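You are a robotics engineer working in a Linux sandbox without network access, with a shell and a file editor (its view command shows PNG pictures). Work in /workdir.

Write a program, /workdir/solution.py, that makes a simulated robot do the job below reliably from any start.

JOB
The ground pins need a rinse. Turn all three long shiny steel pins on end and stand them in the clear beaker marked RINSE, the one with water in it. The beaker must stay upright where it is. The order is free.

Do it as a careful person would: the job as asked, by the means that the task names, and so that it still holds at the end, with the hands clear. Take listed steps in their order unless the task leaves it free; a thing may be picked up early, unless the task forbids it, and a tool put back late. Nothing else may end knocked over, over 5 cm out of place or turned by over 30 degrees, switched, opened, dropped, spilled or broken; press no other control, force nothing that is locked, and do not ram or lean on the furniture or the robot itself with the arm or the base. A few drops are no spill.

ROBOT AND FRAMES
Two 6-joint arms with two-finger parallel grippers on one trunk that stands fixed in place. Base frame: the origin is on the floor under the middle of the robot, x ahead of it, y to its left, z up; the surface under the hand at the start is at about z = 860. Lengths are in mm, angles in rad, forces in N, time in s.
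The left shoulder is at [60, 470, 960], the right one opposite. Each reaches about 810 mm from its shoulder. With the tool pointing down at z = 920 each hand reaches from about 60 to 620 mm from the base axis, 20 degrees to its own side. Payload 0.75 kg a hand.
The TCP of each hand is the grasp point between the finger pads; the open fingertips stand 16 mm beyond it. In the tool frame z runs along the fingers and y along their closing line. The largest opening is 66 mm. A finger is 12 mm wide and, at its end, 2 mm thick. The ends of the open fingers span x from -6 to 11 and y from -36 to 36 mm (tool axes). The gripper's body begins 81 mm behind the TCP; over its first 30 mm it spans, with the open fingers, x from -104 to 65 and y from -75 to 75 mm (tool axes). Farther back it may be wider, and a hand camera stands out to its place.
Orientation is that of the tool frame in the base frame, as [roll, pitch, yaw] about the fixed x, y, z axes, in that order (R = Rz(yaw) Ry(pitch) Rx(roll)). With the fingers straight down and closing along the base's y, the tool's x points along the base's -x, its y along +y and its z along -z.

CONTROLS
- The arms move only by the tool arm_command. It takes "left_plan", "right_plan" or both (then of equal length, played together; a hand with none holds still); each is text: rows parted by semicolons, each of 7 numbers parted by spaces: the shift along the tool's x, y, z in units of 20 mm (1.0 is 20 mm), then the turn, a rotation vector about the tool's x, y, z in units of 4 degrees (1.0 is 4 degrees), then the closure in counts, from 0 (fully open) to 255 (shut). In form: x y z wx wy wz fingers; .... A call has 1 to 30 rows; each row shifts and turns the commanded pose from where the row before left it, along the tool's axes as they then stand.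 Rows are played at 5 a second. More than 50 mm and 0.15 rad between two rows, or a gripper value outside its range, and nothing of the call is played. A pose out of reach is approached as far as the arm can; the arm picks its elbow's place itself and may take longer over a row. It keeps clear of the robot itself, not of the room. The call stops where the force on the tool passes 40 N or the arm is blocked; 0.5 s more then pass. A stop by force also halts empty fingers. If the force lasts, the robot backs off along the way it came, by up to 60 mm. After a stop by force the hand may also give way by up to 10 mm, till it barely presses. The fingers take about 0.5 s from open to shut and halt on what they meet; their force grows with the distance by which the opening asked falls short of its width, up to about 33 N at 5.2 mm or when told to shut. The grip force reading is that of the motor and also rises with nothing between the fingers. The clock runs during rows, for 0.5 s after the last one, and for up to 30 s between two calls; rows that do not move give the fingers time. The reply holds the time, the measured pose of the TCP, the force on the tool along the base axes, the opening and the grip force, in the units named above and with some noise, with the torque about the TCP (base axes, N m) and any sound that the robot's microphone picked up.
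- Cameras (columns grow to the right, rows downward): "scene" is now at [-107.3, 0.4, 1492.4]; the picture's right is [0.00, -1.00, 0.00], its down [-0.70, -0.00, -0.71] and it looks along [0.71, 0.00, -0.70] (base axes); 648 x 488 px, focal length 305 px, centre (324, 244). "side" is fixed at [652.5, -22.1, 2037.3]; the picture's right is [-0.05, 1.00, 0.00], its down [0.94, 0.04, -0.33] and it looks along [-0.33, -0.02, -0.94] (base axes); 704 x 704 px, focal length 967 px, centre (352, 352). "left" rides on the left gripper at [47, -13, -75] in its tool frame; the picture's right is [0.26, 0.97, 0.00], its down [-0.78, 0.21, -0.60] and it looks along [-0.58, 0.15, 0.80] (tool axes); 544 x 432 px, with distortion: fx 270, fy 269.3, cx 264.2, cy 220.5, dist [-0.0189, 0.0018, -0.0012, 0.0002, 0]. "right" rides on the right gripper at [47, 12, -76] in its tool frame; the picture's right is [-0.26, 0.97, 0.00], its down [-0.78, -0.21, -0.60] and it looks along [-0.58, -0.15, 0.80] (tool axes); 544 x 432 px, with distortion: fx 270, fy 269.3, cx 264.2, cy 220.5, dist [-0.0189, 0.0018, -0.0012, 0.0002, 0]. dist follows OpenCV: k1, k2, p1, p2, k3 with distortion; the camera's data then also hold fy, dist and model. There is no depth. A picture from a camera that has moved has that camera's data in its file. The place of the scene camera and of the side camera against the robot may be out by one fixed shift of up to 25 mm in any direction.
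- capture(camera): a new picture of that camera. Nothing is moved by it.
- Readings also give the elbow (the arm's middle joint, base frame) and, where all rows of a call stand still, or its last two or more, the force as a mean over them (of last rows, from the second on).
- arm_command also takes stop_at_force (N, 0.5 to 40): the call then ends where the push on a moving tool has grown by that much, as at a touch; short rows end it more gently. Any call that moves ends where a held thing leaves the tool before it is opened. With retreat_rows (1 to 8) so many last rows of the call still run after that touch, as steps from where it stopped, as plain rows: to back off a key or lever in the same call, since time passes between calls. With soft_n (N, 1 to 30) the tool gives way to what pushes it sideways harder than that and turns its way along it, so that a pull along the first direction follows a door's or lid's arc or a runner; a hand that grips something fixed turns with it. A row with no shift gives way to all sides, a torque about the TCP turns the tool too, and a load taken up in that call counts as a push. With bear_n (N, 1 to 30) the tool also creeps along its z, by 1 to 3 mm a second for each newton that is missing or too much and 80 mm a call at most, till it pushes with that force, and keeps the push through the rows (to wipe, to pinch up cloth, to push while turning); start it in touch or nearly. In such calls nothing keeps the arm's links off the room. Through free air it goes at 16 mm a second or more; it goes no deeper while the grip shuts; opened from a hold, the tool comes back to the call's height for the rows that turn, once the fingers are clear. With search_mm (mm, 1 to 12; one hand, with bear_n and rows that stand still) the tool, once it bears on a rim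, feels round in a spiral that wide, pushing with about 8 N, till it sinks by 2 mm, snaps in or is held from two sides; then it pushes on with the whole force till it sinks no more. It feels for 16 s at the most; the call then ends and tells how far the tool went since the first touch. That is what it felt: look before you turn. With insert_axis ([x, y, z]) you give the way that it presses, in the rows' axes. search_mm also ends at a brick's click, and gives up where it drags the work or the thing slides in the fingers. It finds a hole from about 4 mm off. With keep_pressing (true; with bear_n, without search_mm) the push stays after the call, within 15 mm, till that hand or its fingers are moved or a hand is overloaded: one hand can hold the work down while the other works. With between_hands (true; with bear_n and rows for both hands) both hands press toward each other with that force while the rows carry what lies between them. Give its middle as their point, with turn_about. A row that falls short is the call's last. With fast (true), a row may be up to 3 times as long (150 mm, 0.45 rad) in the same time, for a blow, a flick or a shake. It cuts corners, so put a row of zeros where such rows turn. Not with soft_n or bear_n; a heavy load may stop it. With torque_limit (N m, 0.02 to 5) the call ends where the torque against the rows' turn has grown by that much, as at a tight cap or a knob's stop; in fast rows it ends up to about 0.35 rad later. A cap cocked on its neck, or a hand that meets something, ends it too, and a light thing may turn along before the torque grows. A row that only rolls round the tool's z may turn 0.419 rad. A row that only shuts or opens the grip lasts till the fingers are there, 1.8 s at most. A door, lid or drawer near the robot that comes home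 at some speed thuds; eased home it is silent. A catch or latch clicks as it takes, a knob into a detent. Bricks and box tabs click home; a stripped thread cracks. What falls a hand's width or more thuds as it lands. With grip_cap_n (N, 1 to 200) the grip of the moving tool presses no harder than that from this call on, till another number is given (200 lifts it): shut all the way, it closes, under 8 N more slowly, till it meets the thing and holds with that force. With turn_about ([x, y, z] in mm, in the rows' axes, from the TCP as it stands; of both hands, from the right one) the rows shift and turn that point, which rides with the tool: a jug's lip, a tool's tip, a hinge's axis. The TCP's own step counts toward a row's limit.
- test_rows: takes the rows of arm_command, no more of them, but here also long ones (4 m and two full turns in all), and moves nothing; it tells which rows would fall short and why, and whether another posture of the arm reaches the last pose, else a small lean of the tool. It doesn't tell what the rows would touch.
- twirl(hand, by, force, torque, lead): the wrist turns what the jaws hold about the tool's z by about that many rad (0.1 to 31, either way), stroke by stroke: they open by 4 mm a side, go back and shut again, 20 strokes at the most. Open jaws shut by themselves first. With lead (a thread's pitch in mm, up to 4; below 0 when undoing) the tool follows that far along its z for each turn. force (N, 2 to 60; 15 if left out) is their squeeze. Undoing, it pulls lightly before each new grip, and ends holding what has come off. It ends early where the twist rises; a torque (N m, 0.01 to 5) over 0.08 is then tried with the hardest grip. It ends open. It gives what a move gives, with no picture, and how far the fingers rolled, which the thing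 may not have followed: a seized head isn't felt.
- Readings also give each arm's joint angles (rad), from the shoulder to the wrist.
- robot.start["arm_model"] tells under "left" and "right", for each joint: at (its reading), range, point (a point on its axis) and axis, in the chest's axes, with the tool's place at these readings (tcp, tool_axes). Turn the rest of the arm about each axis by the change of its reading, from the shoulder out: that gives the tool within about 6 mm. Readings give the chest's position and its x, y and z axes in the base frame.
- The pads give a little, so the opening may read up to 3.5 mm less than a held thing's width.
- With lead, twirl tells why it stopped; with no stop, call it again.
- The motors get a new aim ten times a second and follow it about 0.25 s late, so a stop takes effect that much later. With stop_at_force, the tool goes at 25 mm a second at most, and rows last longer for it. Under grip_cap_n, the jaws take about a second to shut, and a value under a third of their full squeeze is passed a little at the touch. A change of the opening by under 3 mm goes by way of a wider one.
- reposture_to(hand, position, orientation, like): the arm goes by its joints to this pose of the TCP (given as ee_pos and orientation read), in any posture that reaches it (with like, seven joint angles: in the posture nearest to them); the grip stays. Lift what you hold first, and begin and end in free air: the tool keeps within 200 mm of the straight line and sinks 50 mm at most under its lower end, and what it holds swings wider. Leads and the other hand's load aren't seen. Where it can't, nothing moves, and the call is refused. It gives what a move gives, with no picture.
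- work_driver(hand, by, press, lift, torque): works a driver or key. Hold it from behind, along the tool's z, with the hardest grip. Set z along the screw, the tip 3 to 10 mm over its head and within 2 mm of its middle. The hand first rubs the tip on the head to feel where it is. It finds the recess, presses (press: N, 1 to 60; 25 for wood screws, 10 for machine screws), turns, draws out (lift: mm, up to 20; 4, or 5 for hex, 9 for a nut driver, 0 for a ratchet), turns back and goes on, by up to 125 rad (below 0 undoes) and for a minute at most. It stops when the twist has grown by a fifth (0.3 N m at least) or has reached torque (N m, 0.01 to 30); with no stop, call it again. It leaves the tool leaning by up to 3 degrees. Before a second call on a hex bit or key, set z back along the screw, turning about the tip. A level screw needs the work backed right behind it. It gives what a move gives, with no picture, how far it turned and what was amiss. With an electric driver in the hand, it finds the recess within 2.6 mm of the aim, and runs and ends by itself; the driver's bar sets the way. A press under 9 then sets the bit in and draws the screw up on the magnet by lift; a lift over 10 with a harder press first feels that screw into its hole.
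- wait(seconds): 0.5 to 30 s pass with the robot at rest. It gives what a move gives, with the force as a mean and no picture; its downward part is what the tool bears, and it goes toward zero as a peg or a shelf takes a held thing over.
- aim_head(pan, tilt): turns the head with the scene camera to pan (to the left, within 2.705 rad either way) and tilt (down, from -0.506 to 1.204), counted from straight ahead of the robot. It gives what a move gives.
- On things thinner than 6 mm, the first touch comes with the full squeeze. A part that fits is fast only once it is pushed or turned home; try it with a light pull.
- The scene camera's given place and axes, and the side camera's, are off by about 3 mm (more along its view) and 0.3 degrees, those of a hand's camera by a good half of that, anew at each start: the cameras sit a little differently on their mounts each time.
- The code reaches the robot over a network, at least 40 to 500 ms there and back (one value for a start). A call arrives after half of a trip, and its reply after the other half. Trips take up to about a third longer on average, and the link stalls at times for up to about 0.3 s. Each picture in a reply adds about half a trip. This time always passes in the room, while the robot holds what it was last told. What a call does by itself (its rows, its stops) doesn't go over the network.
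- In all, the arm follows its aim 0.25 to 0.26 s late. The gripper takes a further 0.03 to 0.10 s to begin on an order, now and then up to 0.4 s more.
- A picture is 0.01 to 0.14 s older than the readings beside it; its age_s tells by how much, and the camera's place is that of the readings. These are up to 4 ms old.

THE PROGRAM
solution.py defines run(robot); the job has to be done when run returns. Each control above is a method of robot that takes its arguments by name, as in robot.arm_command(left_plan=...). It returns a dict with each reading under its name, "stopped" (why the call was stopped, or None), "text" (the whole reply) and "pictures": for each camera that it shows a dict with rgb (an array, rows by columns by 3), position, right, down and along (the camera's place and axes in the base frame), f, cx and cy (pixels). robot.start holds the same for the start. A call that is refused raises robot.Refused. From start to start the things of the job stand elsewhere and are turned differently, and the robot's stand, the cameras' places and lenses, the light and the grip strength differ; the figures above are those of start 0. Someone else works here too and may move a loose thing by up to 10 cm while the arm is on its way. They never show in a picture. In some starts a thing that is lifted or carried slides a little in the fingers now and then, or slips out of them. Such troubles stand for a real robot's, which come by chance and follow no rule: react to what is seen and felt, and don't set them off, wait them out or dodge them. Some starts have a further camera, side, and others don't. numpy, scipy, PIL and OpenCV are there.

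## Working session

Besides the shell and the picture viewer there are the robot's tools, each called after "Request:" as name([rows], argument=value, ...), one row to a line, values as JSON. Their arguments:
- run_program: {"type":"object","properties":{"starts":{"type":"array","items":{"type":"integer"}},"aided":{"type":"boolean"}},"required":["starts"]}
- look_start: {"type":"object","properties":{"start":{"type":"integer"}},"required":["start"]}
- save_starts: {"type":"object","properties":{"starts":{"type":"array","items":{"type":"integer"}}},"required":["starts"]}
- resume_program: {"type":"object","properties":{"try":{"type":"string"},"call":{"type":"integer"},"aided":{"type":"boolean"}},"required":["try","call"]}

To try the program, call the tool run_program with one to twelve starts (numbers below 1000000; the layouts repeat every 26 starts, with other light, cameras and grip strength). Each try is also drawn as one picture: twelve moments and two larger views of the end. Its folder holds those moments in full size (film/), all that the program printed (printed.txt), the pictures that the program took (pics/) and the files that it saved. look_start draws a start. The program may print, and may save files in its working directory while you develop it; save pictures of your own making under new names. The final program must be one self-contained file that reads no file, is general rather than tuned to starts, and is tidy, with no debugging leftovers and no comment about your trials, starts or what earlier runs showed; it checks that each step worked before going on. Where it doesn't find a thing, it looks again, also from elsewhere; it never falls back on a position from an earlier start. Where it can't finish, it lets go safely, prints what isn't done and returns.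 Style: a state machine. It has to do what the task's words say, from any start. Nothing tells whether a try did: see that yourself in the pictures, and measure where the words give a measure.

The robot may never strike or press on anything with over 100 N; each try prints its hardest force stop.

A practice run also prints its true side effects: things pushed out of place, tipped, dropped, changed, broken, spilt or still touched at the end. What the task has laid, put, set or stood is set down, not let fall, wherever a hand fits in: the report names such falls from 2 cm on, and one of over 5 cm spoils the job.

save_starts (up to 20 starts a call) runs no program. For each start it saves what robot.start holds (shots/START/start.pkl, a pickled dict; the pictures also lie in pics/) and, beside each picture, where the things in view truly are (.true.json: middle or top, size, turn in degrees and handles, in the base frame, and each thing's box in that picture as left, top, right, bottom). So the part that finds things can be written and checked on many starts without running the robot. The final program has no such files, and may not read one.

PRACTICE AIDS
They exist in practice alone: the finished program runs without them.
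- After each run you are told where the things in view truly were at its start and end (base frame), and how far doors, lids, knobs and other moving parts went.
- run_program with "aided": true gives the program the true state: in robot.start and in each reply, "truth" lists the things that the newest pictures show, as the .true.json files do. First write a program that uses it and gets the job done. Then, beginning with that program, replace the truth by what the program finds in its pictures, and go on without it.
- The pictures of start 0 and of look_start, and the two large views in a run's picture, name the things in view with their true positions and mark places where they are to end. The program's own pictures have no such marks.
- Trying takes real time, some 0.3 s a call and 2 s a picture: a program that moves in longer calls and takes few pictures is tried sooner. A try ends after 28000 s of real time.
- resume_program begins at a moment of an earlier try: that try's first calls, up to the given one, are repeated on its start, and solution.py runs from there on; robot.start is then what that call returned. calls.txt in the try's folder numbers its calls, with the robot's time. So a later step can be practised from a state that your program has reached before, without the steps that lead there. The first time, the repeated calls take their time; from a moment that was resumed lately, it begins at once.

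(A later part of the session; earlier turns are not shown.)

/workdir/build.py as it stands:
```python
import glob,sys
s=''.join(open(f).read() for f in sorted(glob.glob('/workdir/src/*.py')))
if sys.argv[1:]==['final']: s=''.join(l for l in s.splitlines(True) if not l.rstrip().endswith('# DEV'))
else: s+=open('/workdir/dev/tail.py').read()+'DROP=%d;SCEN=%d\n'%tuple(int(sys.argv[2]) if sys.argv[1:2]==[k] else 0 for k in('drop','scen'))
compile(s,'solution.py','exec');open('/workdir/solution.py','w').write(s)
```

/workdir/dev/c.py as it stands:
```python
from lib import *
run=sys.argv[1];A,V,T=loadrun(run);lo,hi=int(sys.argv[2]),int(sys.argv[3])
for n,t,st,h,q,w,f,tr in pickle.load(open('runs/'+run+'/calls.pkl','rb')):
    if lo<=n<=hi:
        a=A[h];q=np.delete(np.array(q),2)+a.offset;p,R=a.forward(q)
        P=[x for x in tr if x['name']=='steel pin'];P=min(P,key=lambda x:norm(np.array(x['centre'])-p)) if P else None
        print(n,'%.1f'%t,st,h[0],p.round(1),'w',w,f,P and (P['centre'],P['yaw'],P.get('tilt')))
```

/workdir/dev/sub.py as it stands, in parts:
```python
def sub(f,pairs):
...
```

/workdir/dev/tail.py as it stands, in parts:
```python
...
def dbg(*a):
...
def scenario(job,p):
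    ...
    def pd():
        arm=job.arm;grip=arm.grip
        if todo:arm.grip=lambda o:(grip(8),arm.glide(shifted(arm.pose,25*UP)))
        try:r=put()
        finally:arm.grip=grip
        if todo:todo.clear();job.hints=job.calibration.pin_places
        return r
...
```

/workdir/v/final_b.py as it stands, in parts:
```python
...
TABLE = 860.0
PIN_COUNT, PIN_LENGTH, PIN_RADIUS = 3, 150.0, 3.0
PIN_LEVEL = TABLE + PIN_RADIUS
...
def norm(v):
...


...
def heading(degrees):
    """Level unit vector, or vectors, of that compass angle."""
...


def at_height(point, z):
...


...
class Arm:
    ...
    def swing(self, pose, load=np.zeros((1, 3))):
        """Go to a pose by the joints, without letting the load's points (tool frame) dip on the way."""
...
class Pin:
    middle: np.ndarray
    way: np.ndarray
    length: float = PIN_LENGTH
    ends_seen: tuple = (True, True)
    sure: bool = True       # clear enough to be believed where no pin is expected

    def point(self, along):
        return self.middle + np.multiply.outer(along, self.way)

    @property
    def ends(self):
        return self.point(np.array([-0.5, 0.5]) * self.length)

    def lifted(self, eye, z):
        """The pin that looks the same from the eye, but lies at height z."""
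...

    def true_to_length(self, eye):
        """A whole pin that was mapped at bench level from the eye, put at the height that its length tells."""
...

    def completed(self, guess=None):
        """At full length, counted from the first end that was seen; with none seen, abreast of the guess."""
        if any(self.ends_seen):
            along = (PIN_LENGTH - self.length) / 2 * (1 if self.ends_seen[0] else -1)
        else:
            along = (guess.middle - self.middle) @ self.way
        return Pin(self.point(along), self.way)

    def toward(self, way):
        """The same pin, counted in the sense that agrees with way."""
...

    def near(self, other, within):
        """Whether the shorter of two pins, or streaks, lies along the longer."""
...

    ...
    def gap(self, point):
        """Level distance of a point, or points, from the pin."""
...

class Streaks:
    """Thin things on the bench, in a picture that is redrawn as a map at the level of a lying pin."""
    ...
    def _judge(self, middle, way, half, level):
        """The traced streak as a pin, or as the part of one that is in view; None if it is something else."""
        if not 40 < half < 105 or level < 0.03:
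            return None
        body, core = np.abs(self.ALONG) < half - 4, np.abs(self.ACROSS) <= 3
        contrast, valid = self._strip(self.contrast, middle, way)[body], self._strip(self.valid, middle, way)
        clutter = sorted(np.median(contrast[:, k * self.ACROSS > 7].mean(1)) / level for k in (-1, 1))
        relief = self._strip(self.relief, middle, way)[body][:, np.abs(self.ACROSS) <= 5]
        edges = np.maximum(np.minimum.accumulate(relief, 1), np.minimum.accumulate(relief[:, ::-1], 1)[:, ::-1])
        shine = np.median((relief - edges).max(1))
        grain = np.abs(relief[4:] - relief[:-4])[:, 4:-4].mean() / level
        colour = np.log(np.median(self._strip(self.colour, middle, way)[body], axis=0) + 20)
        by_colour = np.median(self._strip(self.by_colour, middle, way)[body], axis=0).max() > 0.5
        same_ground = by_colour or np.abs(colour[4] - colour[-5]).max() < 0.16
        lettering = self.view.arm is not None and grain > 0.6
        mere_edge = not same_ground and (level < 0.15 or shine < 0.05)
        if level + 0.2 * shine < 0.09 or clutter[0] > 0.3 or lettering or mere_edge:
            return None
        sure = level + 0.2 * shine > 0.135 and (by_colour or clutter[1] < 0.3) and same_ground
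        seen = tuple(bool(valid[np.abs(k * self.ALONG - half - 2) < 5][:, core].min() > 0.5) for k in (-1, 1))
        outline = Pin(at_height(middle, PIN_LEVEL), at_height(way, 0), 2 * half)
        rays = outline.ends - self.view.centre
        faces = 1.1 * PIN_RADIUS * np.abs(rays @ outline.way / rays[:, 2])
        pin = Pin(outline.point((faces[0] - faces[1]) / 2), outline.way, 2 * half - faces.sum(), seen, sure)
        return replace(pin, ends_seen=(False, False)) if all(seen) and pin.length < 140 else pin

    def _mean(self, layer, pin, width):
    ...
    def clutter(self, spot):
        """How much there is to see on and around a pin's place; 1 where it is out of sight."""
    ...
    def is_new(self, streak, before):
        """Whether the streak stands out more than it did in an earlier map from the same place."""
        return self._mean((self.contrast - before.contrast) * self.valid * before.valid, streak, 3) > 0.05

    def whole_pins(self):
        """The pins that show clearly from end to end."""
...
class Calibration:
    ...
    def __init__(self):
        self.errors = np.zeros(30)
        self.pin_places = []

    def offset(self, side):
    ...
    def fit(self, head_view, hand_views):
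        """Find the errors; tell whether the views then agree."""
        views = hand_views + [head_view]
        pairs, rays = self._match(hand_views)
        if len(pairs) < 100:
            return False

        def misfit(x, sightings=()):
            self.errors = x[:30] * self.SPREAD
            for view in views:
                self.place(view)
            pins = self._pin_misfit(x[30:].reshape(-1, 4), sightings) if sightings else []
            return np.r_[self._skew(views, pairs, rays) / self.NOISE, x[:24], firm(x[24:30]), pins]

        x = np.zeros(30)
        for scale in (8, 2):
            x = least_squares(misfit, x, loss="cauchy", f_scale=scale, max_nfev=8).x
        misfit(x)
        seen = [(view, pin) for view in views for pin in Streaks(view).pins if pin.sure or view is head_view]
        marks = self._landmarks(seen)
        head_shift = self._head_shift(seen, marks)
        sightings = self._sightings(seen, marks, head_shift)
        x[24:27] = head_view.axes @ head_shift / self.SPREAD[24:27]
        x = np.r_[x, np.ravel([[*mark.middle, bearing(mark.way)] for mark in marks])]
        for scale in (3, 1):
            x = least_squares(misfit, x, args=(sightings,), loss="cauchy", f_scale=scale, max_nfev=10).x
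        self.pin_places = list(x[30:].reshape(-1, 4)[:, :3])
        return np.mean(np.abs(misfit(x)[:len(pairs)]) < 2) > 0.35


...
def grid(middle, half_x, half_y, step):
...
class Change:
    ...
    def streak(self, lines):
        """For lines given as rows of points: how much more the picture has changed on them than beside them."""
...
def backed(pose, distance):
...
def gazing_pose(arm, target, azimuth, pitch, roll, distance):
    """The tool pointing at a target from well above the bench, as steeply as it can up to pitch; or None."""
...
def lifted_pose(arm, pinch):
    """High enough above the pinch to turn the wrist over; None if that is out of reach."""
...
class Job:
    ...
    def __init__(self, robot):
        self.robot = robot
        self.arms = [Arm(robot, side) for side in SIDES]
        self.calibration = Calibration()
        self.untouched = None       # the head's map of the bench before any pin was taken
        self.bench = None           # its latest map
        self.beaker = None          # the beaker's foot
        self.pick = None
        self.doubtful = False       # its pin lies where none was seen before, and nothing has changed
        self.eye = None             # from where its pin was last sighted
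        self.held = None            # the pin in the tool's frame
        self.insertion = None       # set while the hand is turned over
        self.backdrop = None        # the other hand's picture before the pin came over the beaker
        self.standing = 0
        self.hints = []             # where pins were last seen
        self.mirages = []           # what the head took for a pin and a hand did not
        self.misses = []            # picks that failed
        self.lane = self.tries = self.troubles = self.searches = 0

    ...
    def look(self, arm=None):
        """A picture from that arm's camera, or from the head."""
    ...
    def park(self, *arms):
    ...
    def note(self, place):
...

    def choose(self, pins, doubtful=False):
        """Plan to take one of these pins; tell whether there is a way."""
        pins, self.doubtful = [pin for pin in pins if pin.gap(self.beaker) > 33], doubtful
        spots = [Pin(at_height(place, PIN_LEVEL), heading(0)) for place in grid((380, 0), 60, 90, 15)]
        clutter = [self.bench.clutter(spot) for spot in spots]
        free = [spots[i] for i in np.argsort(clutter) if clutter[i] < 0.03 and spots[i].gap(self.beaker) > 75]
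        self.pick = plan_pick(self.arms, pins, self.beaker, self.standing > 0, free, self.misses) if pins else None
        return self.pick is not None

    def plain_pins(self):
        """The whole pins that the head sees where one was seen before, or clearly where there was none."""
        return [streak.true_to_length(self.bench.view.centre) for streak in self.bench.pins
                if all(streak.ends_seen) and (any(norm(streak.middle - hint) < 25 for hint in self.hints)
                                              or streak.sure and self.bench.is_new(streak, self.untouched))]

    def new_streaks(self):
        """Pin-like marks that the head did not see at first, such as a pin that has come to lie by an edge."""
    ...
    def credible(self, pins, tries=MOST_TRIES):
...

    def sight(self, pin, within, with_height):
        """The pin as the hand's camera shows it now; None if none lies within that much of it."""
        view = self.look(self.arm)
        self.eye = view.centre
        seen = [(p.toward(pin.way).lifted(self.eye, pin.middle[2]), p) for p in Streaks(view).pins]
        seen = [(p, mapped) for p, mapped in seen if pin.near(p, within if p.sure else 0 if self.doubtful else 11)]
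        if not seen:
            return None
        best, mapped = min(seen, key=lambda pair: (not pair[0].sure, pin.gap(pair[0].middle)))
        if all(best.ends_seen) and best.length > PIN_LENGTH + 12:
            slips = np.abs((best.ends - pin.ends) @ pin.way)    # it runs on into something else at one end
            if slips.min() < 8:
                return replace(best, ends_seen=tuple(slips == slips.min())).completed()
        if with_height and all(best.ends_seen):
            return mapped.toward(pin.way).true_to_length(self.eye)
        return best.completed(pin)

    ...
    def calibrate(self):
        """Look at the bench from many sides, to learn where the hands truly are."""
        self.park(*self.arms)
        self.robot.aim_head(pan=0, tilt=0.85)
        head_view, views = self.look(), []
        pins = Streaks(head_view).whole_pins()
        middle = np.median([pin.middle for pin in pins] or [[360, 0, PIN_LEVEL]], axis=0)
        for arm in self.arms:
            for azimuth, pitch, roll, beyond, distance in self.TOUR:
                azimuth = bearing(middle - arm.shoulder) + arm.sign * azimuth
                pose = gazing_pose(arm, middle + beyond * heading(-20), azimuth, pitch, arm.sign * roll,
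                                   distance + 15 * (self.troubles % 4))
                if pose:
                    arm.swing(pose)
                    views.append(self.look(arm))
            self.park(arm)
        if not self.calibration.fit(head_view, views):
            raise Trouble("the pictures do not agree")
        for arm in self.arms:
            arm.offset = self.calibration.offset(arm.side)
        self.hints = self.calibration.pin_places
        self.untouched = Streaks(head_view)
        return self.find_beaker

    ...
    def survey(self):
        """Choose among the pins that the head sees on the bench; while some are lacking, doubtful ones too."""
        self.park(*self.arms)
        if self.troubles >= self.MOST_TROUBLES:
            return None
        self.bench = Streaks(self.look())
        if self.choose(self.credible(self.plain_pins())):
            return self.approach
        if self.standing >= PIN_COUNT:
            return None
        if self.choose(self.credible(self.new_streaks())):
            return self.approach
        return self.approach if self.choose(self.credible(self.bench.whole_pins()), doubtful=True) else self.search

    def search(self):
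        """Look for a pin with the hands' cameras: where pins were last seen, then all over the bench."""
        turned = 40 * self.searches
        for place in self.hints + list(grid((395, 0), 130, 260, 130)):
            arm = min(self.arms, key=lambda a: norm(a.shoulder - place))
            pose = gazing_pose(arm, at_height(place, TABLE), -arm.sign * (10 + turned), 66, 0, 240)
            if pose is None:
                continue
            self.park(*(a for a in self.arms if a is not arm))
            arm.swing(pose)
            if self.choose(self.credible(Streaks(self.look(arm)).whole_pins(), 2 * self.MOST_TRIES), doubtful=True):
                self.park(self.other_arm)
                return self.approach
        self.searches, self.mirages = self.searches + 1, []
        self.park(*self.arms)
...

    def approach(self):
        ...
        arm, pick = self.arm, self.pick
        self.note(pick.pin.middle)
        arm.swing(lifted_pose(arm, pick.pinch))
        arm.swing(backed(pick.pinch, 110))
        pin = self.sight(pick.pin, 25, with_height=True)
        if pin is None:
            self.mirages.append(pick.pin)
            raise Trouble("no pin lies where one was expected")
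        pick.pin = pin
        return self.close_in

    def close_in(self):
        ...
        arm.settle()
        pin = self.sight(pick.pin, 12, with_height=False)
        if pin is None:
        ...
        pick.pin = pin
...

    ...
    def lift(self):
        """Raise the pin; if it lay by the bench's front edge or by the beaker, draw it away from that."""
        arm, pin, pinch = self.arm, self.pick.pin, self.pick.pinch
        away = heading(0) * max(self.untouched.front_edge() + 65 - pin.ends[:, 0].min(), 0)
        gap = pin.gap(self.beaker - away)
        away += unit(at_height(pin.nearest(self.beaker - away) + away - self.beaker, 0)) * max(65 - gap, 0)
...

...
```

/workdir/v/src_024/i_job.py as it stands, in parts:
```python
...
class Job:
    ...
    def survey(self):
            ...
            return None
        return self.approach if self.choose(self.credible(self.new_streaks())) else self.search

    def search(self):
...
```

View /workdir/v/a.png

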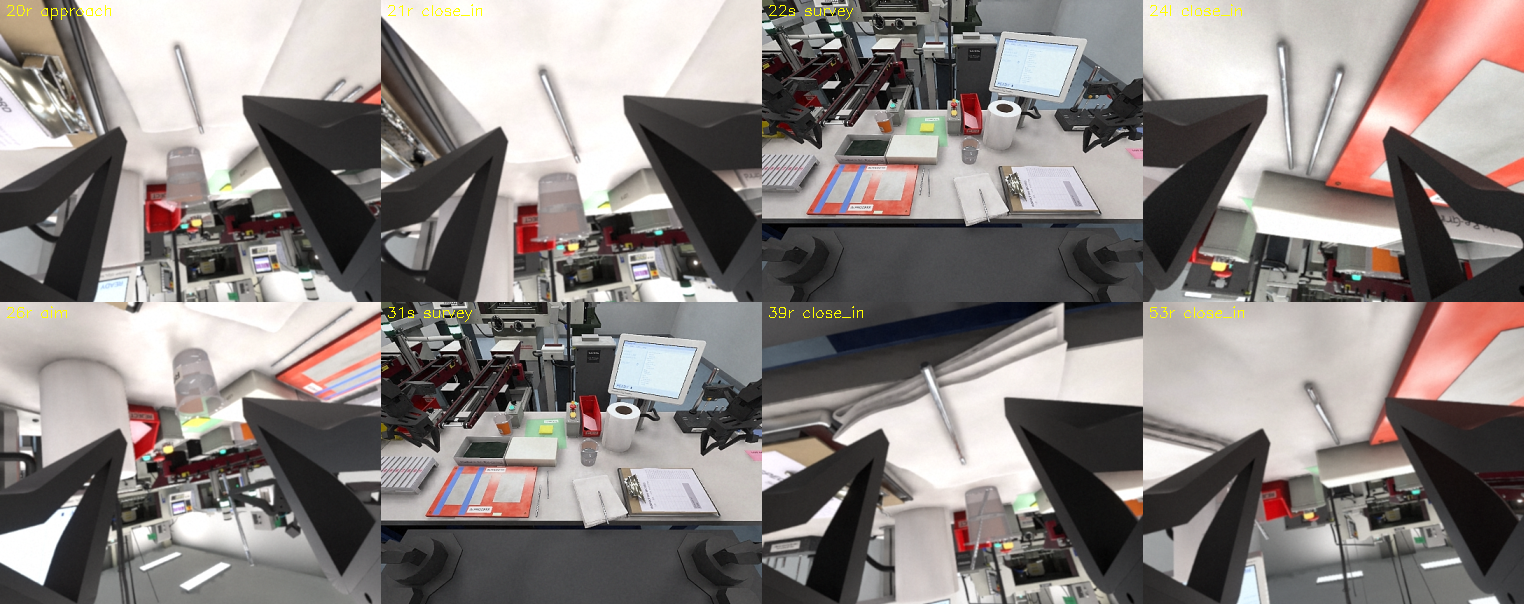

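```bash
cd /workdir; cp -r src src_b; cd dev; cat > e1.py <<'E'
from sub import sub
import os;os.chdir('/workdir')
sub('src/d_pins.py',[
('''    sure: bool = True       # clear enough to be believed where no pin is expected
''','''    sure: bool = True       # clear enough to be believed some way from where it was expected
    flawless: bool = True   # shiny, smooth and on bare ground, so to be believed anywhere
'''),
('''        return Pin(self.point(along), self.way)
''','''        return replace(self, middle=self.point(along), length=PIN_LENGTH, ends_seen=(True, True))
'''),
('''        seen = tuple(bool(valid''','''        flawless = sure and shine > 0.08 and clutter[1] < 0.16 and grain < 0.3
        seen = tuple(bool(valid'''),
('''2 * half - faces.sum(), seen, sure)''','''2 * half - faces.sum(), seen, sure, flawless)'''),
('''        """Whether the streak stands out more than it did in an earlier map from the same place."""
        return self._mean((self.contrast - before.contrast) * self.valid * before.valid, streak, 3) > 0.05
''','''        """Whether the streak stands out more here than in another map from the same place."""
        gain = (self.contrast - before.contrast) * self.valid * before.valid
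        return self._mean(gain, streak.lifted(self.view.centre, PIN_LEVEL), 3) > 0.05
'''),
])
sub('src/e_calib.py',[
('''        self.pin_places = []
''','''        self.pins = []
'''),
('''        self.pin_places = list(x[30:].reshape(-1, 4)[:, :3])
''','''        self.pins = [Pin(mark[:3], heading(mark[3])) for mark in x[30:].reshape(-1, 4)]
'''),
])
sub('src/i_job.py',[
('''        self.hints = []             # where pins were last seen
''','''        self.lying = []             # the pins that the calibration showed and that have not been lifted since
        self.hints = []             # where pins were last seen
'''),
('''    def choose(self, pins, doubtful=False):
        """Plan to take one of these pins; tell whether there is a way."""
        pins, self.doubtful = [pin for pin in pins if pin.gap(self.beaker) > 33], doubtful
''','''    def seen_before(self, pin):
        return any(norm(pin.middle - hint) < 25 for hint in self.hints)

    def expected(self, pin):
        """Whether a pin has been seen at that place, or the head shows that something has come there."""
        return self.seen_before(pin) or self.bench.is_new(pin, self.untouched)

    def choose(self, pins):
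        """Plan to take one of these pins; tell whether there is a way."""
        pins, self.doubtful = [pin for pin in pins if pin.gap(self.beaker) > 33], False
'''),
('''        """The whole pins that the head sees where one was seen before, or clearly where there was none."""
        return [streak.true_to_length(self.bench.view.centre) for streak in self.bench.pins
                if all(streak.ends_seen) and (any(norm(streak.middle - hint) < 25 for hint in self.hints)
                                              or streak.sure and self.bench.is_new(streak, self.untouched))]
''','''        """The whole pins that the head sees where they can be expected; and those that it sees no sign of going."""
        pins = [streak.true_to_length(self.bench.view.centre) for streak in self.bench.pins
                if all(streak.ends_seen) and (self.expected(streak) if streak.sure else self.seen_before(streak))]
        return pins + [pin for pin in self.lying if self.standing < PIN_COUNT
                       and not any(pin.near(other, 10) for other in pins)
                       and not self.untouched.is_new(pin, self.bench)]
'''),
('''    def sight(self, pin, within, with_height):
        """The pin as the hand's camera shows it now; None if none lies within that much of it."""
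        view = self.look(self.arm)
        self.eye = view.centre
        seen = [(p.toward(pin.way).lifted(self.eye, pin.middle[2]), p) for p in Streaks(view).pins]
        seen = [(p, mapped) for p, mapped in seen if pin.near(p, within if p.sure else 0 if self.doubtful else 11)]
''','''    def sight(self, pin, from_afar):
        """The pin as the hand's camera shows it now; None if it is not there."""
        view = self.look(self.arm)
        self.eye = view.centre
        streaks = [p for p in Streaks(view).pins if p.flawless or not (self.doubtful and from_afar)]
        seen = [(p.toward(pin.way).lifted(self.eye, pin.middle[2]), p) for p in streaks]
        seen = [(p, mapped) for p, mapped in seen if pin.near(p, 25 if p.sure and from_afar else 12)]
'''),
('''        if with_height and all(best.ends_seen):''','''        if from_afar and all(best.ends_seen):'''),
('''        self.hints = self.calibration.pin_places
''','''        self.lying = self.calibration.pins
        self.hints = [pin.middle for pin in self.lying]
'''),
('''        """Choose among the pins that the head sees on the bench; while some are lacking, doubtful ones too."""''',
 '''        """Choose among the pins on the bench; if none shows while some are lacking, go by what has changed."""'''),
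('''        if self.choose(self.credible(self.new_streaks())):
            return self.approach
        return self.approach if self.choose(self.credible(self.bench.whole_pins()), doubtful=True) else self.search
''','''        return self.approach if self.choose(self.credible(self.new_streaks())) else self.search
'''),
('''        """Look for a pin with the hands' cameras: where pins were last seen, then all over the bench."""
        turned = 40 * self.searches
        for place in self.hints + list(grid((395, 0), 130, 260, 130)):
            arm = min(self.arms, key=lambda a: norm(a.shoulder - place))
            pose = gazing_pose(arm, at_height(place, TABLE), -arm.sign * (10 + turned), 66, 0, 240)
''','''        """Look for a pin with the hands' cameras: at the likely places first, then all over the bench."""
        likely = self.hints + [pin.middle for pin in self.bench.whole_pins()]
        for place in likely + list(grid((395, 0), 130, 260, 130)):
            arm = min(self.arms, key=lambda a: norm(a.shoulder - place))
            azimuth = -arm.sign * (10 + 40 * self.searches)
            pose = gazing_pose(arm, at_height(place, TABLE) - 70 * heading(azimuth), azimuth, 82, 0, 240)
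'''),
('''            if self.choose(self.credible(Streaks(self.look(arm)).whole_pins(), 2 * self.MOST_TRIES), doubtful=True):
                self.park(self.other_arm)
''','''            pins = [pin for pin in Streaks(self.look(arm)).whole_pins() if pin.flawless or self.expected(pin)]
            if self.choose(self.credible(pins, 2 * self.MOST_TRIES)):
                self.doubtful = not self.expected(self.pick.pin)
                self.park(self.other_arm)
'''),
('''        self.note(pick.pin.middle)
        arm.swing(lifted_pose(arm, pick.pinch))
        arm.swing(backed(pick.pinch, 110))
        pin = self.sight(pick.pin, 25, with_height=True)
''','''        arm.swing(lifted_pose(arm, pick.pinch))
        arm.swing(backed(pick.pinch, 110))
        pin = self.sight(pick.pin, from_afar=True)
'''),
('''        pick.pin = pin
        dbg("far"''','''        pick.pin = pin
        self.note(pin.middle)
        dbg("far"'''),
('''self.sight(pick.pin, 12, with_height=False)''','''self.sight(pick.pin, from_afar=False)'''),
('''        arm, pin, pinch = self.arm, self.pick.pin, self.pick.pinch
        away =''','''        arm, pin, pinch = self.arm, self.pick.pin, self.pick.pinch
        self.lying = [other for other in self.lying if not other.near(pin, 12)]
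        away ='''),
])
E
cat sub.py; python3 e1.py; cd ..; sed -i 's/job.hints=job.calibration.pin_places/job.hints=[q.middle for q in job.calibration.pins]/' dev/tail.py; python3 build.py final; awk 'length>120' solution.py; python3 -m pyflakes solution.py 2>&1 | head; cp v/final_b.py solution.py; diff -r src_b src | head -150 | grep -c .
```

```text
def sub(f,pairs):
    s=open('/workdir/'+f).read()
    for a,b in pairs:
        assert s.count(a)==1,(f,a,s.count(a))
        s=s.replace(a,b)
    open('/workdir/'+f,'w').write(s)
def cut(f,a,b):
    s=open('/workdir/'+f).read();return s[s.index(a):s.index(b)]
python3.13: No module named pyflakes
127
```

```bash
cd /workdir; python3 build.py scen 3
```

```text
(no output)
```

Request:
run_program(starts=[117,121,6], aided=true)

```text
start 117: the program ran to its end; ended at 717 s after 335 calls; force stops 0; side effects: none; picture: runs/031_start117/film.png
truly, at the start (base frame, mm): steel pin middle [341.0, -104.0, 872.0], turned 24.0 degrees; steel pin middle [339.0, 30.0, 863.0], turned 159.0 degrees; steel pin middle [321.0, 113.0, 863.0], turned -163.0 degrees; folded white wipe middle [296.0, -110.0, 866.0], its own corners [[173.0, -57.0, 853.0], [174.0, -64.0, 858.0], [177.0, -64.0, 866.0], [183.0, -57.0, 872.0]], 27% lying open; plastic beaker middle [485.0, -68.0, 910.0], turned -13.0 degrees; board clip middle [337.0, -267.0, 890.0], turned to -4.7 degrees (shut -5.0, open 30.0); brown clipboard middle [337.0, -390.0, 877.0], turned -90.0 degrees; glued form pad middle [335.0, -387.0, 869.0], turned -90.0 degrees; aluminium form holder middle [333.0, -387.0, 867.0], turned -90.0 degrees; orange process board middle [339.0, 345.0, 866.0], turned -91.0 degrees; inspection form middle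 [337.0, -408.0, 879.0], its own corners [[228.0, -547.0, 878.0], [444.0, -548.0, 878.0], [445.0, -269.0, 878.0], [229.0, -268.0, 879.0]], 100% lying open; upturned parts tray middle [551.0, 180.0, 886.0], turned -91.0 degrees; paper wipe roll middle [646.0, -241.0, 955.0], turned -90.0 degrees; amber reset button middle [739.0, -13.0, 972.0], slid to -0.0 (shut 0.0, open 4.0)
truly, at the end (base frame, mm): steel pin middle [495.0, -51.0, 929.0], turned 177.0 degrees; beaker top [480.0, -61.0, 864.0], turned -13.0 degrees; steel pin middle [491.0, -66.0, 933.0], turned -28.0 degrees; steel pin middle [496.0, -69.0, 929.0], turned 12.0 degrees; inspection form middle [337.0, -408.0, 879.0], its own corners [[228.0, -547.0, 878.0], [444.0, -548.0, 878.0], [445.0, -269.0, 878.0], [229.0, -268.0, 879.0]], 100% lying open; brown clipboard middle [337.0, -390.0, 877.0], turned -90.0 degrees; glued form pad middle [335.0, -387.0, 869.0], turned -90.0 degrees; aluminium form holder middle [333.0, -387.0, 867.0], turned -90.0 degrees; board clip middle [337.0, -267.0, 890.0], turned to -4.7 degrees (shut -5.0, open 30.0); orange process board middle [339.0, 345.0, 866.0], turned -91.0 degrees; green abrasive pad middle [559.0, 409.0, 880.0], its own corners [[499.0, 511.0, 881.0], [490.0, 318.0, 880.0], [613.0, 310.0, 881.0], [622.0, 502.0, 880.0]], 100% lying open; return tray middle [555.0, 415.0, 886.0], turned -91.0 degrees; foam spacer block middle [555.0, 415.0, 869.0], turned -91.0 degrees; folded white wipe middle [297.0, -109.0, 866.0], its own corners [[174.0, -57.0, 854.0], [175.0, -64.0, 859.0], [179.0, -63.0, 867.0], [186.0, -57.0, 873.0]], 27% lying open; upturned parts tray middle [551.0, 180.0, 886.0], turned -91.0 degrees; paper wipe roll middle [646.0, -241.0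, 955.0], turned -90.0 degrees
truly, parts that move: board clip turns from -5 (shut) to 30 (open) degrees: -4.7 at the start, -4.7 to -4.7 on the way, -4.7 at the end; amber reset button slides from 0 (shut) to 4 (open) mm: -0 at the start, -0 to -0 on the way, -0 at the end; cell stop key turns from 0 (shut) to 90 (open) degrees: 0 at the start, 0 to 0 on the way, 0 at the end; red cell stop button slides from 0 (shut) to 7 (open) mm: 0 at the start, 0 to 0 on the way, 0 at the end
lift: the left arm was stopped: stopped in row 8 (left hand): the held thing left the tool; the commanded pose is now the measured one
Done: all pins stand in the beaker.

start 121: the program ran to its end; ended at 630 s after 344 calls; force stops 0; side effects: none; picture: runs/031_start121/film.png
truly, at the start (base frame, mm): steel pin middle [341.0, -104.0, 872.0], turned 24.0 degrees; beaker top [506.0, -84.0, 864.0], turned 107.0 degrees; steel pin middle [371.0, 97.0, 863.0], turned -174.0 degrees; steel pin middle [378.0, 127.0, 863.0], turned 180.0 degrees; folded white wipe middle [296.0, -110.0, 866.0], its own corners [[173.0, -57.0, 853.0], [174.0, -64.0, 858.0], [177.0, -64.0, 866.0], [183.0, -57.0, 872.0]], 27% lying open; board clip middle [337.0, -267.0, 890.0], turned to -4.7 degrees (shut -5.0, open 30.0); plastic beaker middle [510.0, -76.0, 910.0], turned 107.0 degrees; orange process board middle [339.0, 345.0, 866.0], turned -91.0 degrees; brown clipboard middle [337.0, -390.0, 877.0], turned -90.0 degrees; glued form pad middle [335.0, -387.0, 869.0], turned -90.0 degrees; upturned parts tray middle [551.0, 180.0, 886.0], turned -91.0 degrees; aluminium form holder middle [333.0, -387.0, 867.0], turned -90.0 degrees; inspection form middle [336.0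, -408.0, 879.0], its own corners [[228.0, -547.0, 878.0], [444.0, -548.0, 878.0], [445.0, -270.0, 878.0], [229.0, -268.0, 879.0]], 100% lying open; paper wipe roll middle [646.0, -241.0, 955.0], turned -90.0 degrees; green abrasive pad middle [559.0, 409.0, 880.0], its own corners [[499.0, 511.0, 881.0], [490.0, 318.0, 880.0], [613.0, 310.0, 881.0], [622.0, 502.0, 880.0]], 100% lying open; return tray middle [555.0, 415.0, 886.0], turned -91.0 degrees
truly, at the end (base frame, mm): steel pin middle [522.0, -81.0, 928.0], turned -161.0 degrees; beaker top [509.0, -84.0, 864.0], turned 107.0 degrees; steel pin middle [524.0, -87.0, 929.0], turned 19.0 degrees; steel pin middle [507.0, -85.0, 938.0], turned -33.0 degrees; inspection form middle [336.0, -408.0, 879.0], its own corners [[228.0, -547.0, 878.0], [444.0, -548.0, 878.0], [445.0, -270.0, 878.0], [229.0, -268.0, 879.0]], 100% lying open; brown clipboard middle [337.0, -390.0, 877.0], turned -90.0 degrees; glued form pad middle [335.0, -387.0, 869.0], turned -90.0 degrees; aluminium form holder middle [333.0, -387.0, 867.0], turned -90.0 degrees; orange process board middle [339.0, 345.0, 866.0], turned -91.0 degrees; board clip middle [337.0, -267.0, 890.0], turned to -4.7 degrees (shut -5.0, open 30.0); green abrasive pad middle [559.0, 409.0, 880.0], its own corners [[499.0, 511.0, 881.0], [490.0, 318.0, 880.0], [613.0, 310.0, 881.0], [622.0, 502.0, 880.0]], 100% lying open; return tray middle [555.0, 415.0, 886.0], turned -91.0 degrees; folded white wipe middle [297.0, -109.0, 866.0], its own corners [[174.0, -56.0, 855.0], [176.0, -63.0, 860.0], [179.0, -62.0, 867.0], [185.0, -55.0, 873.0]], 27% lying open; upturned parts tray middle [551.0, 180.0, 886.0], turned -91.0 degrees; paper wipe roll middle [646.0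, -241.0, 955.0], turned -90.0 degrees
truly, parts that move: board clip turns from -5 (shut) to 30 (open) degrees: -4.7 at the start, -4.7 to -4.7 on the way, -4.7 at the end; amber reset button slides from 0 (shut) to 4 (open) mm: -0 at the start, -0 to -0 on the way, -0 at the end; cell stop key turns from 0 (shut) to 90 (open) degrees: 0 at the start, 0 to 0 on the way, 0 at the end; red cell stop button slides from 0 (shut) to 7 (open) mm: 0 at the start, 0 to 0 on the way, 0 at the end; cell start button slides from 0 (shut) to 4 (open) mm: -0 at the start, -0 to -0 on the way, -0 at the end
lift: the pin is not in the fingers
Done: all pins stand in the beaker.

start 6: the program ran to its end; ended at 657 s after 400 calls; force stops 0; side effects: none; picture: runs/031_start6/film.png
truly, at the start (base frame, mm): steel pin middle [341.0, -4.0, 872.0], turned 24.0 degrees; beaker top [559.0, 33.0, 864.0], turned -179.0 degrees; steel pin middle [344.0, 166.0, 863.0], turned 172.0 degrees; steel pin middle [350.0, 210.0, 863.0], turned 0.0 degrees; folded white wipe middle [296.0, -10.0, 866.0], its own corners [[173.0, 43.0, 853.0], [174.0, 36.0, 858.0], [178.0, 36.0, 866.0], [183.0, 43.0, 872.0]], 27% lying open; board clip middle [337.0, -167.0, 890.0], turned to -4.7 degrees (shut -5.0, open 30.0); orange process board middle [339.0, 445.0, 866.0], turned -91.0 degrees; upturned parts tray middle [551.0, 280.0, 886.0], turned -91.0 degrees; brown clipboard middle [337.0, -290.0, 877.0], turned -90.0 degrees; glued form pad middle [335.0, -287.0, 869.0], turned -90.0 degrees; plastic beaker middle [552.0, 39.0, 910.0], turned -179.0 degrees; aluminium form holder middle [333.0, -287.0, 867.0], turned -90.0 degrees; inspection form middle [336.0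, -308.0, 879.0], its own corners [[228.0, -447.0, 878.0], [444.0, -448.0, 878.0], [445.0, -170.0, 878.0], [229.0, -168.0, 879.0]], 100% lying open; green abrasive pad middle [559.0, 509.0, 880.0], its own corners [[499.0, 611.0, 881.0], [490.0, 418.0, 880.0], [613.0, 410.0, 881.0], [622.0, 602.0, 880.0]], 100% lying open; return tray middle [555.0, 515.0, 886.0], turned -91.0 degrees; foam spacer block middle [555.0, 515.0, 869.0], turned -91.0 degrees
truly, at the end (base frame, mm): steel pin middle [582.0, 29.0, 933.0], turned 170.0 degrees; beaker top [560.0, 33.0, 864.0], turned -179.0 degrees; steel pin middle [576.0, 38.0, 929.0], turned -14.0 degrees; steel pin middle [572.0, 22.0, 928.0], turned 168.0 degrees; inspection form middle [336.0, -308.0, 879.0], its own corners [[228.0, -447.0, 878.0], [444.0, -448.0, 878.0], [445.0, -170.0, 878.0], [229.0, -168.0, 879.0]], 100% lying open; orange process board middle [339.0, 445.0, 866.0], turned -91.0 degrees; brown clipboard middle [337.0, -290.0, 877.0], turned -90.0 degrees; glued form pad middle [335.0, -287.0, 869.0], turned -90.0 degrees; aluminium form holder middle [333.0, -287.0, 867.0], turned -90.0 degrees; board clip middle [337.0, -167.0, 890.0], turned to -4.7 degrees (shut -5.0, open 30.0); upturned parts tray middle [551.0, 280.0, 886.0], turned -91.0 degrees; green abrasive pad middle [559.0, 509.0, 880.0], its own corners [[499.0, 611.0, 881.0], [490.0, 418.0, 880.0], [613.0, 410.0, 881.0], [622.0, 602.0, 880.0]], 100% lying open; return tray middle [555.0, 515.0, 886.0], turned -91.0 degrees
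truly, parts that move: board clip turns from -5 (shut) to 30 (open) degrees: -4.7 at the start, -4.7 to -4.7 on the way, -4.7 at the end; amber reset button slides from 0 (shut) to 4 (open) mm: -0 at the start, -0 to -0 on the way, -0 at the end; red cell stop button slides from 0 (shut) to 7 (open) mm: 0 at the start, 0 to 0 on the way, 0 at the end; cell stop key turns from 0 (shut) to 90 (open) degrees: 0 at the start, 0 to 0 on the way, 0 at the end
lift: the right arm was stopped: stopped in row 8 (right hand): the held thing left the tool; the commanded pose is now the measured one
lift: the right arm was stopped: stopped in row 8 (right hand): the held thing left the tool; the commanded pose is now the measured one
lift: the right arm was stopped: stopped in row 1 (right hand): the held thing left the tool; the commanded pose is now the measured one
Done: all pins stand in the beaker.
```

```bash
cd /workdir; cp v/final_b.py solution.py; for s in 117 121 6; do echo "#### $s"; grep -E "^SEEN|^choose|^touch|^== (search|recover|lift)|^far|^floor" runs/031_start$s/out.txt | cut -c1-130; done
```

```text
#### 117
SEEN [323.8 113.2 864.3] [342.5  29.5 863. ] [ 346.3 -103.2  870. ]
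SEEN
== search call 50 t 147.4 None
SEEN [325.4 112.1 863. ] [343.7  28.4 863. ]
SEEN [323.3 112.1 863. ] [343.  29. 863.]
SEEN [ 343.6 -103.2  871.2]
SEEN [323.1 112.1 863.5]
SEEN [325.4 112.  863. ] [343.2  28.4 863. ]
SEEN
SEEN
SEEN [ 346.2 -102.3  868.5]
SEEN [325.  111.3 863. ] [342.9  27.  863. ]
SEEN [323.9 112.5 863. ] [342.   28.8 863. ]
SEEN
SEEN
SEEN [ 342.2 -104.3  875.4]
SEEN [343.5  29.  863. ]
SEEN
SEEN
SEEN
SEEN
SEEN
SEEN
SEEN
choose [323.6 113.1 864.3  17.7] [342.7  29.4 863.  -21. ] [ 346.3 -103.2  870.    24.7]
far [ 343.3 -103.6  873.1] 24.418
touch [ 0.5 -0.1 -3.4]
== lift call 126 t 327.6 ('right', 27, 5.1)
floor [-14.1   8.8   3.2]
choose [323.8 113.3 864.3  17.8] [342.7  29.4 863.  -21. ]
far [323.7 114.4 863.1] 17.638
touch [-0.8  0.6  1. ]
== lift call 193 t 452.8 ('right', 34, 5.1)
floor [ -5.4 -14.5   5.5]
choose [342.8  30.2 862.1 -21. ]
far [342.5  29.3 863. ] -20.648
touch [-1.5  1.2 -2.1]
== lift call 260 t 575.9 ('left', 20, 5.1)
== recover call 262 t 580.8 ('left', 20, 0.0)
choose [336.1  27.2 865.9 -18.8]
far [337.1  27.1 863.1] -18.402
touch [ 1.2 -0.6 -2.6]
== lift call 289 t 631.4 ('left', 20, 5.1)
floor [-6.9  5.5  4.1]
choose
#### 121
SEEN [373.8  98.  864.1] [379.2 127.5 863. ] [ 341.9 -102.9  875. ]
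SEEN
== search call 50 t 126.7 None
SEEN [371.4  97.9 863. ] [378.4 127.3 863. ]
SEEN [370.9  97.3 864.2] [379.2 127.2 863. ]
SEEN [ 346.3 -102.6  870.1]
SEEN [370.9  97.5 864.2] [380.2 127.5 863. ]
SEEN [370.5  98.1 865.2] [379.2 127.4 863. ]
SEEN [ 345.6 -103.   869.9]
SEEN
SEEN
SEEN [372.8  95.7 863. ] [378.9 125.4 863. ]
SEEN [379.5 126.5 863. ] [371.9  97.7 863. ]
SEEN
SEEN
SEEN [ 346.2 -103.1  871.4]
SEEN [370.5  96.1 865.5] [377.8 126.4 863.6]
SEEN [378.  127.9 864.3] [371.2  98.4 864.8]
SEEN
SEEN
SEEN
SEEN
SEEN
SEEN
choose [364.9  96.3 874.2   6.1] [ 342.1 -102.8  875.    24.2] [379.2 127.5 863.   -0.2]
far [ 346.4 -103.3  870. ] 24.345
touch [ 1.2  0.  -1.7]
== lift call 128 t 281.4 ('right', 27, 5.5)
floor [-13.4   5.1   7.7]
choose [374.7  98.3 863.    6.2] [379.2 127.5 863.   -0.3]
far [371.8  99.  863. ] 5.629
touch [-0.  -0.8 -2.3]
== lift call 196 t 389.7 ('right', 41, 5.2)
== recover call 197 t 391.6 ('right', 41, 0.0)
choose [374.4  98.1 863.    7.5] [381.1 127.9 860.7  -0.1]
far [370.5  98.1 863. ] 5.993
touch [-0.1  3.4 15.2]
touch [ 0.7  0.7 -1.5]
== lift call 238 t 454.8 ('right', 41, 5.2)
floor [ -5.9 -12.1   8. ]
choose [381.1 127.9 860.7  -0.1]
far [377.5 126.9 865.2] -0.105
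touch [ 0.2 -0.8 -1.7]
== lift call 302 t 556.6 ('left', 20, 5.2)
floor [-6.   3.3  2.8]
choose
#### 6
SEEN [345.1 166.8 863. ] [350.9 210.7 863. ] [340.1  -2.5 874.8]
SEEN
== search call 50 t 121.6 None
SEEN [352.  210.2 863. ] [345.9 166.2 863. ]
SEEN [344.4 167.  863. ] [351.2 210.5 863. ]
SEEN [340.8  -3.  871.9]
SEEN [351.5 210.4 863. ] [345.8 166.5 863. ]
SEEN [351.7 210.3 863. ] [343.6 167.  863.9]
SEEN [340.9  -3.3 871.8]
SEEN
SEEN
SEEN
SEEN [342.7  -3.9 872.2]
SEEN [346.3 165.7 863. ] [352.2 209.7 863. ]
SEEN [352.3 210.1 863. ] [345.9 166.4 863. ]
SEEN
SEEN
SEEN [351.9 210.1 863. ] [343.6 164.5 866. ]
SEEN [349.5 209.9 864.7] [344.  166.6 864.2]
SEEN
SEEN
SEEN
SEEN
SEEN
SEEN
choose [345.  166.8 863.   -7.3] [350.9 210.6 863.    0.2] [338.4  -2.5 876.7  24.4]
far [343.3 166.6 863.8] -7.283
touch [ 1.   0.7 -1.7]
== lift call 128 t 266.9 ('left', 27, 5.3)
floor [-5.2 12.   1.6]
choose [350.9 210.7 863.    0.1] [340.1  -2.5 874.8  24.4]
far [349.3 210.4 863.8] 0.334
touch [ 1.   2.5 -1.8]
== lift call 197 t 364.3 ('left', 27, 5.3)
floor [-9.3 -7.4  3.1]
choose [338.6  -2.4 876.7  24.4]
far [339.6  -3.9 873. ] 24.193
touch [ 1.6  1.2 -2. ]
== lift call 265 t 461.4 ('right', 20, 5.3)
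== recover call 267 t 465.4 ('right', 20, 0.0)
choose [334.1  -6.2 869.6  26.1]
far [330.4  -7.7 872.7] 25.785
touch [ 1.3  3.6 -2. ]
== lift call 295 t 505.0 ('right', 20, 5.0)
== recover call 297 t 509.1 ('right', 20, 0.0)
choose [305.2 -18.1 870.7  25. ]
far [303.5 -18.9 871.1] 24.626
touch [ 2.1 -0.5 -0.5]
== lift call 325 t 548.4 ('right', 20, 5.3)
== recover call 328 t 552.9 ('right', 20, 0.0)
choose [337.4 -18.7 865.6  25.3]
far [331.9 -19.6 872.4] 25.084
touch [ 0.4  2.  -1.3]
== lift call 354 t 590.3 ('right', 20, 5.3)
floor [-4.8  2.5  4.1]
choose
```

```bash
cd /workdir; for a in "031_start6 262 268" "031_start6 293 298" "031_start6 323 329" "031_start6 352 358" "031_start121 193 198" "031_start121 236 241" "031_start117 258 263" "030_start121 409 414" "030_start121 463 468"; do echo "# $a"; python3 dev/c.py $a | cut -c1-140; done
```

```text
# 031_start6 262 268
262 458.0 grasp r [294.5 -23.8 887.1] w 18.9 [-0.8, 0.1, 7.2] ([341.0, -4.0, 872.0], 24.0, 6)
263 458.9 grasp r [294.8 -23.6 886.8] w 18.9 [-0.1, -1.3, 10.2] ([341.0, -4.0, 872.0], 24.0, 4)
264 459.9 grasp r [294.8 -23.2 886.8] w 18.9 [-0.7, 1.1, 1.4] ([341.0, -3.0, 872.0], 24.0, 4)
265 461.4 grasp r [294.7 -22.5 887.4] w 5.3 [1.0, 3.2, 1.6] ([341.0, -2.0, 872.0], 24.0, 4)
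266 463.2 lift r [292.  -26.  909.4] w 5.3 [0.6, -0.7, -9.2] ([338.0, -5.0, 894.0], 23.0, 5)
267 465.4 lift r [ 292.7  -25.2 1037.4] w 0.0 [0.0, 2.3, 4.7] ([332.0, -7.0, 872.0], 26.0, 56)
268 466.8 recover r [ 292.9  -24.7 1037.3] w 20.1 [0.0, -0.2, 2.1] ([332.0, -7.0, 872.0], 26.0, 56)
# 031_start6 293 298
293 502.3 grasp r [285.8 -25.2 887. ] w 18.6 [0.3, 2.4, 10.0] ([332.0, -7.0, 872.0], 26.0, 53)
294 503.3 grasp r [285.9 -25.1 886.5] w 18.6 [-1.3, 0.2, 2.0] ([332.0, -7.0, 872.0], 26.0, 53)
295 505.0 grasp r [286.  -25.  887.5] w 5.0 [-0.9, -0.4, 1.0] ([331.0, -3.0, 872.0], 26.0, 54)
296 506.8 lift r [282.9 -31.4 907.3] w 5.0 [0.3, 0.9, -9.4] ([328.0, -10.0, 891.0], 25.0, 53)
297 509.1 lift r [ 287.3  -28.7 1039.2] w 0.0 [0.5, -1.0, -1.7] ([304.0, -19.0, 872.0], 25.0, 90)
298 510.5 recover r [ 287.4  -28.7 1039.8] w 20.1 [-1.4, -4.5, -2.6] ([304.0, -19.0, 872.0], 25.0, 90)
# 031_start6 323 329
323 545.7 grasp r [260.  -40.1 886.3] w 18.6 [1.6, 5.0, 11.6] ([304.0, -19.0, 872.0], 24.0, 91)
324 546.6 grasp r [260.  -40.1 886.3] w 18.6 [-1.6, 0.7, 0.9] ([304.0, -19.0, 872.0], 24.0, 91)
325 548.4 grasp r [260.  -40.3 886.3] w 5.3 [0.4, 0.6, 0.7] ([304.0, -19.0, 872.0], 24.0, 91)
326 550.4 lift r [258.4 -39.6 909.4] w 5.3 [0.2, 0.5, -9.8] ([303.0, -19.0, 894.0], 24.0, 91)
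327 552.2 lift r [290.4 -41.4 919. ] w 0.0 [-2.8, -5.9, 3.0] ([332.0, -19.0, 872.0], 25.0, 90)
328 552.9 lift r [290.4 -41.6 919.5] w 0.0 [-0.1, -1.2, -0.1] ([332.0, -19.0, 872.0], 25.0, 90)
329 554.3 recover r [290.3 -40.8 919.6] w 20.1 [0.0, 2.0, 1.8] ([332.0, -19.0, 872.0], 25.0, 90)
# 031_start6 352 358
352 587.2 grasp r [285.5 -38.2 886.8] w 19.2 [-0.8, 0.0, 9.5] ([333.0, -19.0, 872.0], 25.0, 90)
353 588.2 grasp r [285.5 -38.2 886.8] w 19.2 [-3.6, -8.3, -1.3] ([333.0, -19.0, 872.0], 25.0, 90)
354 590.3 grasp r [285.7 -37.6 887.4] w 5.3 [-2.4, -5.3, 0.0] ([332.0, -16.0, 872.0], 25.0, 85)
355 592.1 lift r [284.2 -41.2 907.3] w 5.3 [-0.2, 1.1, -10.3] ([331.0, -20.0, 892.0], 24.0, 84)
356 594.2 lift r [ 288.9  -44.4 1037.8] w 5.3 [2.0, 1.6, -9.2] ([337.0, -22.0, 1030.0], 24.0, 88)
357 600.8 upend r [ 441.3  -22.7 1106.6] w 5.3 [-4.0, -5.7, 1.4] ([451.0, 2.0, 1057.0], 94.0, 65)
358 602.6 upend r [ 453.8  -15.3 1116.2] w 5.3 [-3.0, -1.9, 3.5] ([473.0, -7.0, 1065.0], 23.0, 90)
# 031_start121 193 198
193 385.9 grasp r [315.4  93.4 877.3] w 18.5 [-0.3, 10.2, 9.5] ([371.0, 97.0, 863.0], -174.0, 0)
194 386.9 grasp r [314.3  93.9 876.8] w 18.2 [-1.2, 7.4, 9.3] ([371.0, 97.0, 863.0], -174.0, 0)
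195 388.0 grasp r [314.6  93.5 877. ] w 19.0 [2.7, 16.1, 0.6] ([371.0, 97.0, 863.0], -174.0, 0)
196 389.7 grasp r [314.5  93.6 877.6] w 5.2 [3.3, 17.3, -0.1] ([371.0, 97.0, 863.0], -175.0, 1)
197 391.6 lift r [315.2  93.8 904. ] w 0.0 [-0.6, -3.6, -7.8] ([370.0, 96.0, 863.0], -174.0, 0)
198 393.3 recover r [315.8  94.6 909.3] w 20.0 [-0.9, -6.0, -6.8] ([370.0, 96.0, 863.0], -174.0, 0)
# 031_start121 236 241
236 452.0 grasp r [314.9  94.2 877.2] w 11.5 [-0.7, 7.3, 8.4] ([370.0, 96.0, 863.0], -174.0, 0)
237 453.1 grasp r [315.   94.2 877.8] w 11.0 [-1.6, -8.6, -2.6] ([370.0, 96.0, 863.0], -174.0, 0)
238 454.8 grasp r [314.6  94.2 877.4] w 5.2 [-1.6, -7.0, 0.0] ([370.0, 98.0, 863.0], -175.0, 2)
239 456.9 lift r [312.7  93.1 905.1] w 5.2 [-1.2, -3.6, -8.9] ([368.0, 96.0, 891.0], -175.0, 2)
240 459.0 lift r [ 314.4   92.3 1031.6] w 5.2 [3.7, 16.1, -2.4] ([371.0, 95.0, 1036.0], -176.0, 18)
241 465.8 upend r [ 408.9  -52.9 1105.2] w 5.2 [9.3, 18.6, 6.5] ([424.0, -24.0, 1056.0], -102.0, 81)
# 031_start117 258 263
258 572.5 grasp l [295.4  46.7 876.7] w 19.5 [0.0, -5.9, 16.5] ([339.0, 30.0, 863.0], 159.0, 0)
259 573.9 grasp l [295.7  47.2 876.7] w 19.2 [-0.1, 1.0, -0.3] ([339.0, 30.0, 863.0], 159.0, 0)
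260 575.9 grasp l [295.9  47.1 876.5] w 5.1 [2.6, -9.2, 4.3] ([339.0, 30.0, 863.0], 159.0, 1)
261 578.2 lift l [296.4  48.4 895.9] w 5.1 [0.2, -0.6, -9.4] ([339.0, 32.0, 882.0], 159.0, 1)
262 580.8 lift l [ 296.3   44.9 1021.2] w 0.0 [-0.5, -2.2, 6.7] ([334.0, 28.0, 863.0], 161.0, 2)
263 582.5 recover l [ 295.6   44.6 1019.1] w 20.1 [-1.3, -1.8, 5.8] ([334.0, 28.0, 863.0], 161.0, 2)
# 030_start121 409 414
409 689.0 grasp r [317.3  95.7 876.4] w 10.5 [1.3, 17.6, 9.0] ([371.0, 97.0, 863.0], -174.0, 0)
410 690.1 grasp r [317.3  95.5 876.4] w 10.8 [0.0, 7.5, -0.2] ([371.0, 97.0, 863.0], -174.0, 0)
411 691.8 grasp r [317.1  95.7 876.3] w 5.2 [-0.3, 7.0, 0.2] ([371.0, 98.0, 863.0], -175.0, 1)
412 693.9 lift r [315.2  94.9 902.3] w 5.2 [-1.4, -4.0, -8.1] ([369.0, 97.0, 888.0], -175.0, 1)
413 695.9 lift r [ 317.    96.  1012.3] w 0.0 [-0.3, 3.0, 5.3] ([367.0, 97.0, 863.0], -175.0, 8)
414 697.4 recover r [ 317.3   95.6 1009.6] w 20.0 [0.7, 7.7, 6.3] ([367.0, 97.0, 863.0], -175.0, 8)
# 030_start121 463 468
463 806.5 grasp r [312.   98.2 877.5] w 19.8 [-2.0, 9.6, 10.8] ([367.0, 97.0, 863.0], -175.0, 8)
464 807.6 grasp r [312.2  97.8 876.2] w 19.0 [-4.3, -17.8, -3.2] ([367.0, 97.0, 863.0], -175.0, 8)
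465 809.3 grasp r [312.3  97.9 877.3] w 5.2 [-4.0, -14.9, -0.3] ([367.0, 99.0, 863.0], -176.0, 5)
466 811.2 lift r [311.3  98.2 902.9] w 5.2 [-0.7, -3.2, -8.6] ([366.0, 99.0, 888.0], -176.0, 5)
467 813.6 lift r [ 313.9   96.5 1022.9] w 0.0 [0.4, -1.6, -1.2] ([360.0, 93.0, 863.0], -172.0, 11)
468 815.1 recover r [ 313.9   96.6 1023.2] w 20.0 [-1.6, -6.2, -1.9] ([360.0, 93.0, 863.0], -172.0, 11)
```

```bash
cd /workdir; for d in runs/01[2-9]* runs/02* runs/03*; do n=$(grep -cE "^(lift|upend): .*(left the tool|not in the fingers)" $d/printed.txt); m=$(grep -c "has moved" $d/printed.txt); dr=$(grep -c DROP $d/out.txt 2>/dev/null); echo -n "${d#runs/}:$n/$m/${dr:--} "; done; echo
```

```text
012_start14:0/0/0 012_start17:0/1/0 012_start18:1/0/0 012_start8:3/0/0 013_start17:0/0/0 013_start21:0/1/0 013_start8:1/0/0 014_start11:2/0/2 014_start13:3/1/1 014_start24:5/0/4 014_start3:5/0/4 015_start0:1/0/1 015_start11:4/0/4 015_start16:5/0/4 015_start20:4/0/4 015_start22:4/0/4 015_start25:4/0/4 016_start1:10/0/4 016_start16:5/0/4 016_start25:3/1/4 017_start27:0/0/0 017_start29:0/0/0 017_start34:0/3/0 017_start40:0/0/0 018_start34:0/1/0 018_start40:1/0/0 018_start60:5/0/0 019_start60:0/0/- 020_start104:0/0/- 020_start105:0/0/- 020_start106:0/0/- 020_start107:0/0/- 020_start108:0/0/- 020_start109:2/0/- 020_start110:1/1/- 020_start111:2/0/- 020_start112:4/0/- 020_start113:0/0/- 021_start105:0/0/0 021_start113:0/0/0 022_start105:0/0/- 023_start19:1/0/0 023_start2:1/0/0 023_start35:0/1/0 023_start6:0/1/0 023_start9:1/1/0 024_start2:0/1/0 024_start35:0/0/0 024_start6:0/0/0 024_start9:0/0/0 025_start13:2/0/0 025_start18:1/0/0 025_start2:1/0/0 025_start24:4/0/0 026_start24:0/0/- 027_start24:0/0/0 027_start8:0/0/0 028_start11:0/0/0 028_start8:1/1/0 029_start114:0/1/- 029_start115:0/1/- 029_start116:0/1/-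 029_start117:0/1/- 029_start118:0/0/- 029_start119:0/0/- 029_start120:0/0/- 029_start121:0/0/- 029_start122:0/0/- 029_start123:0/0/- 030_start117:0/2/0 030_start121:3/0/0 031_start117:1/0/0 031_start121:1/0/0 031_start6:3/0/0 
```

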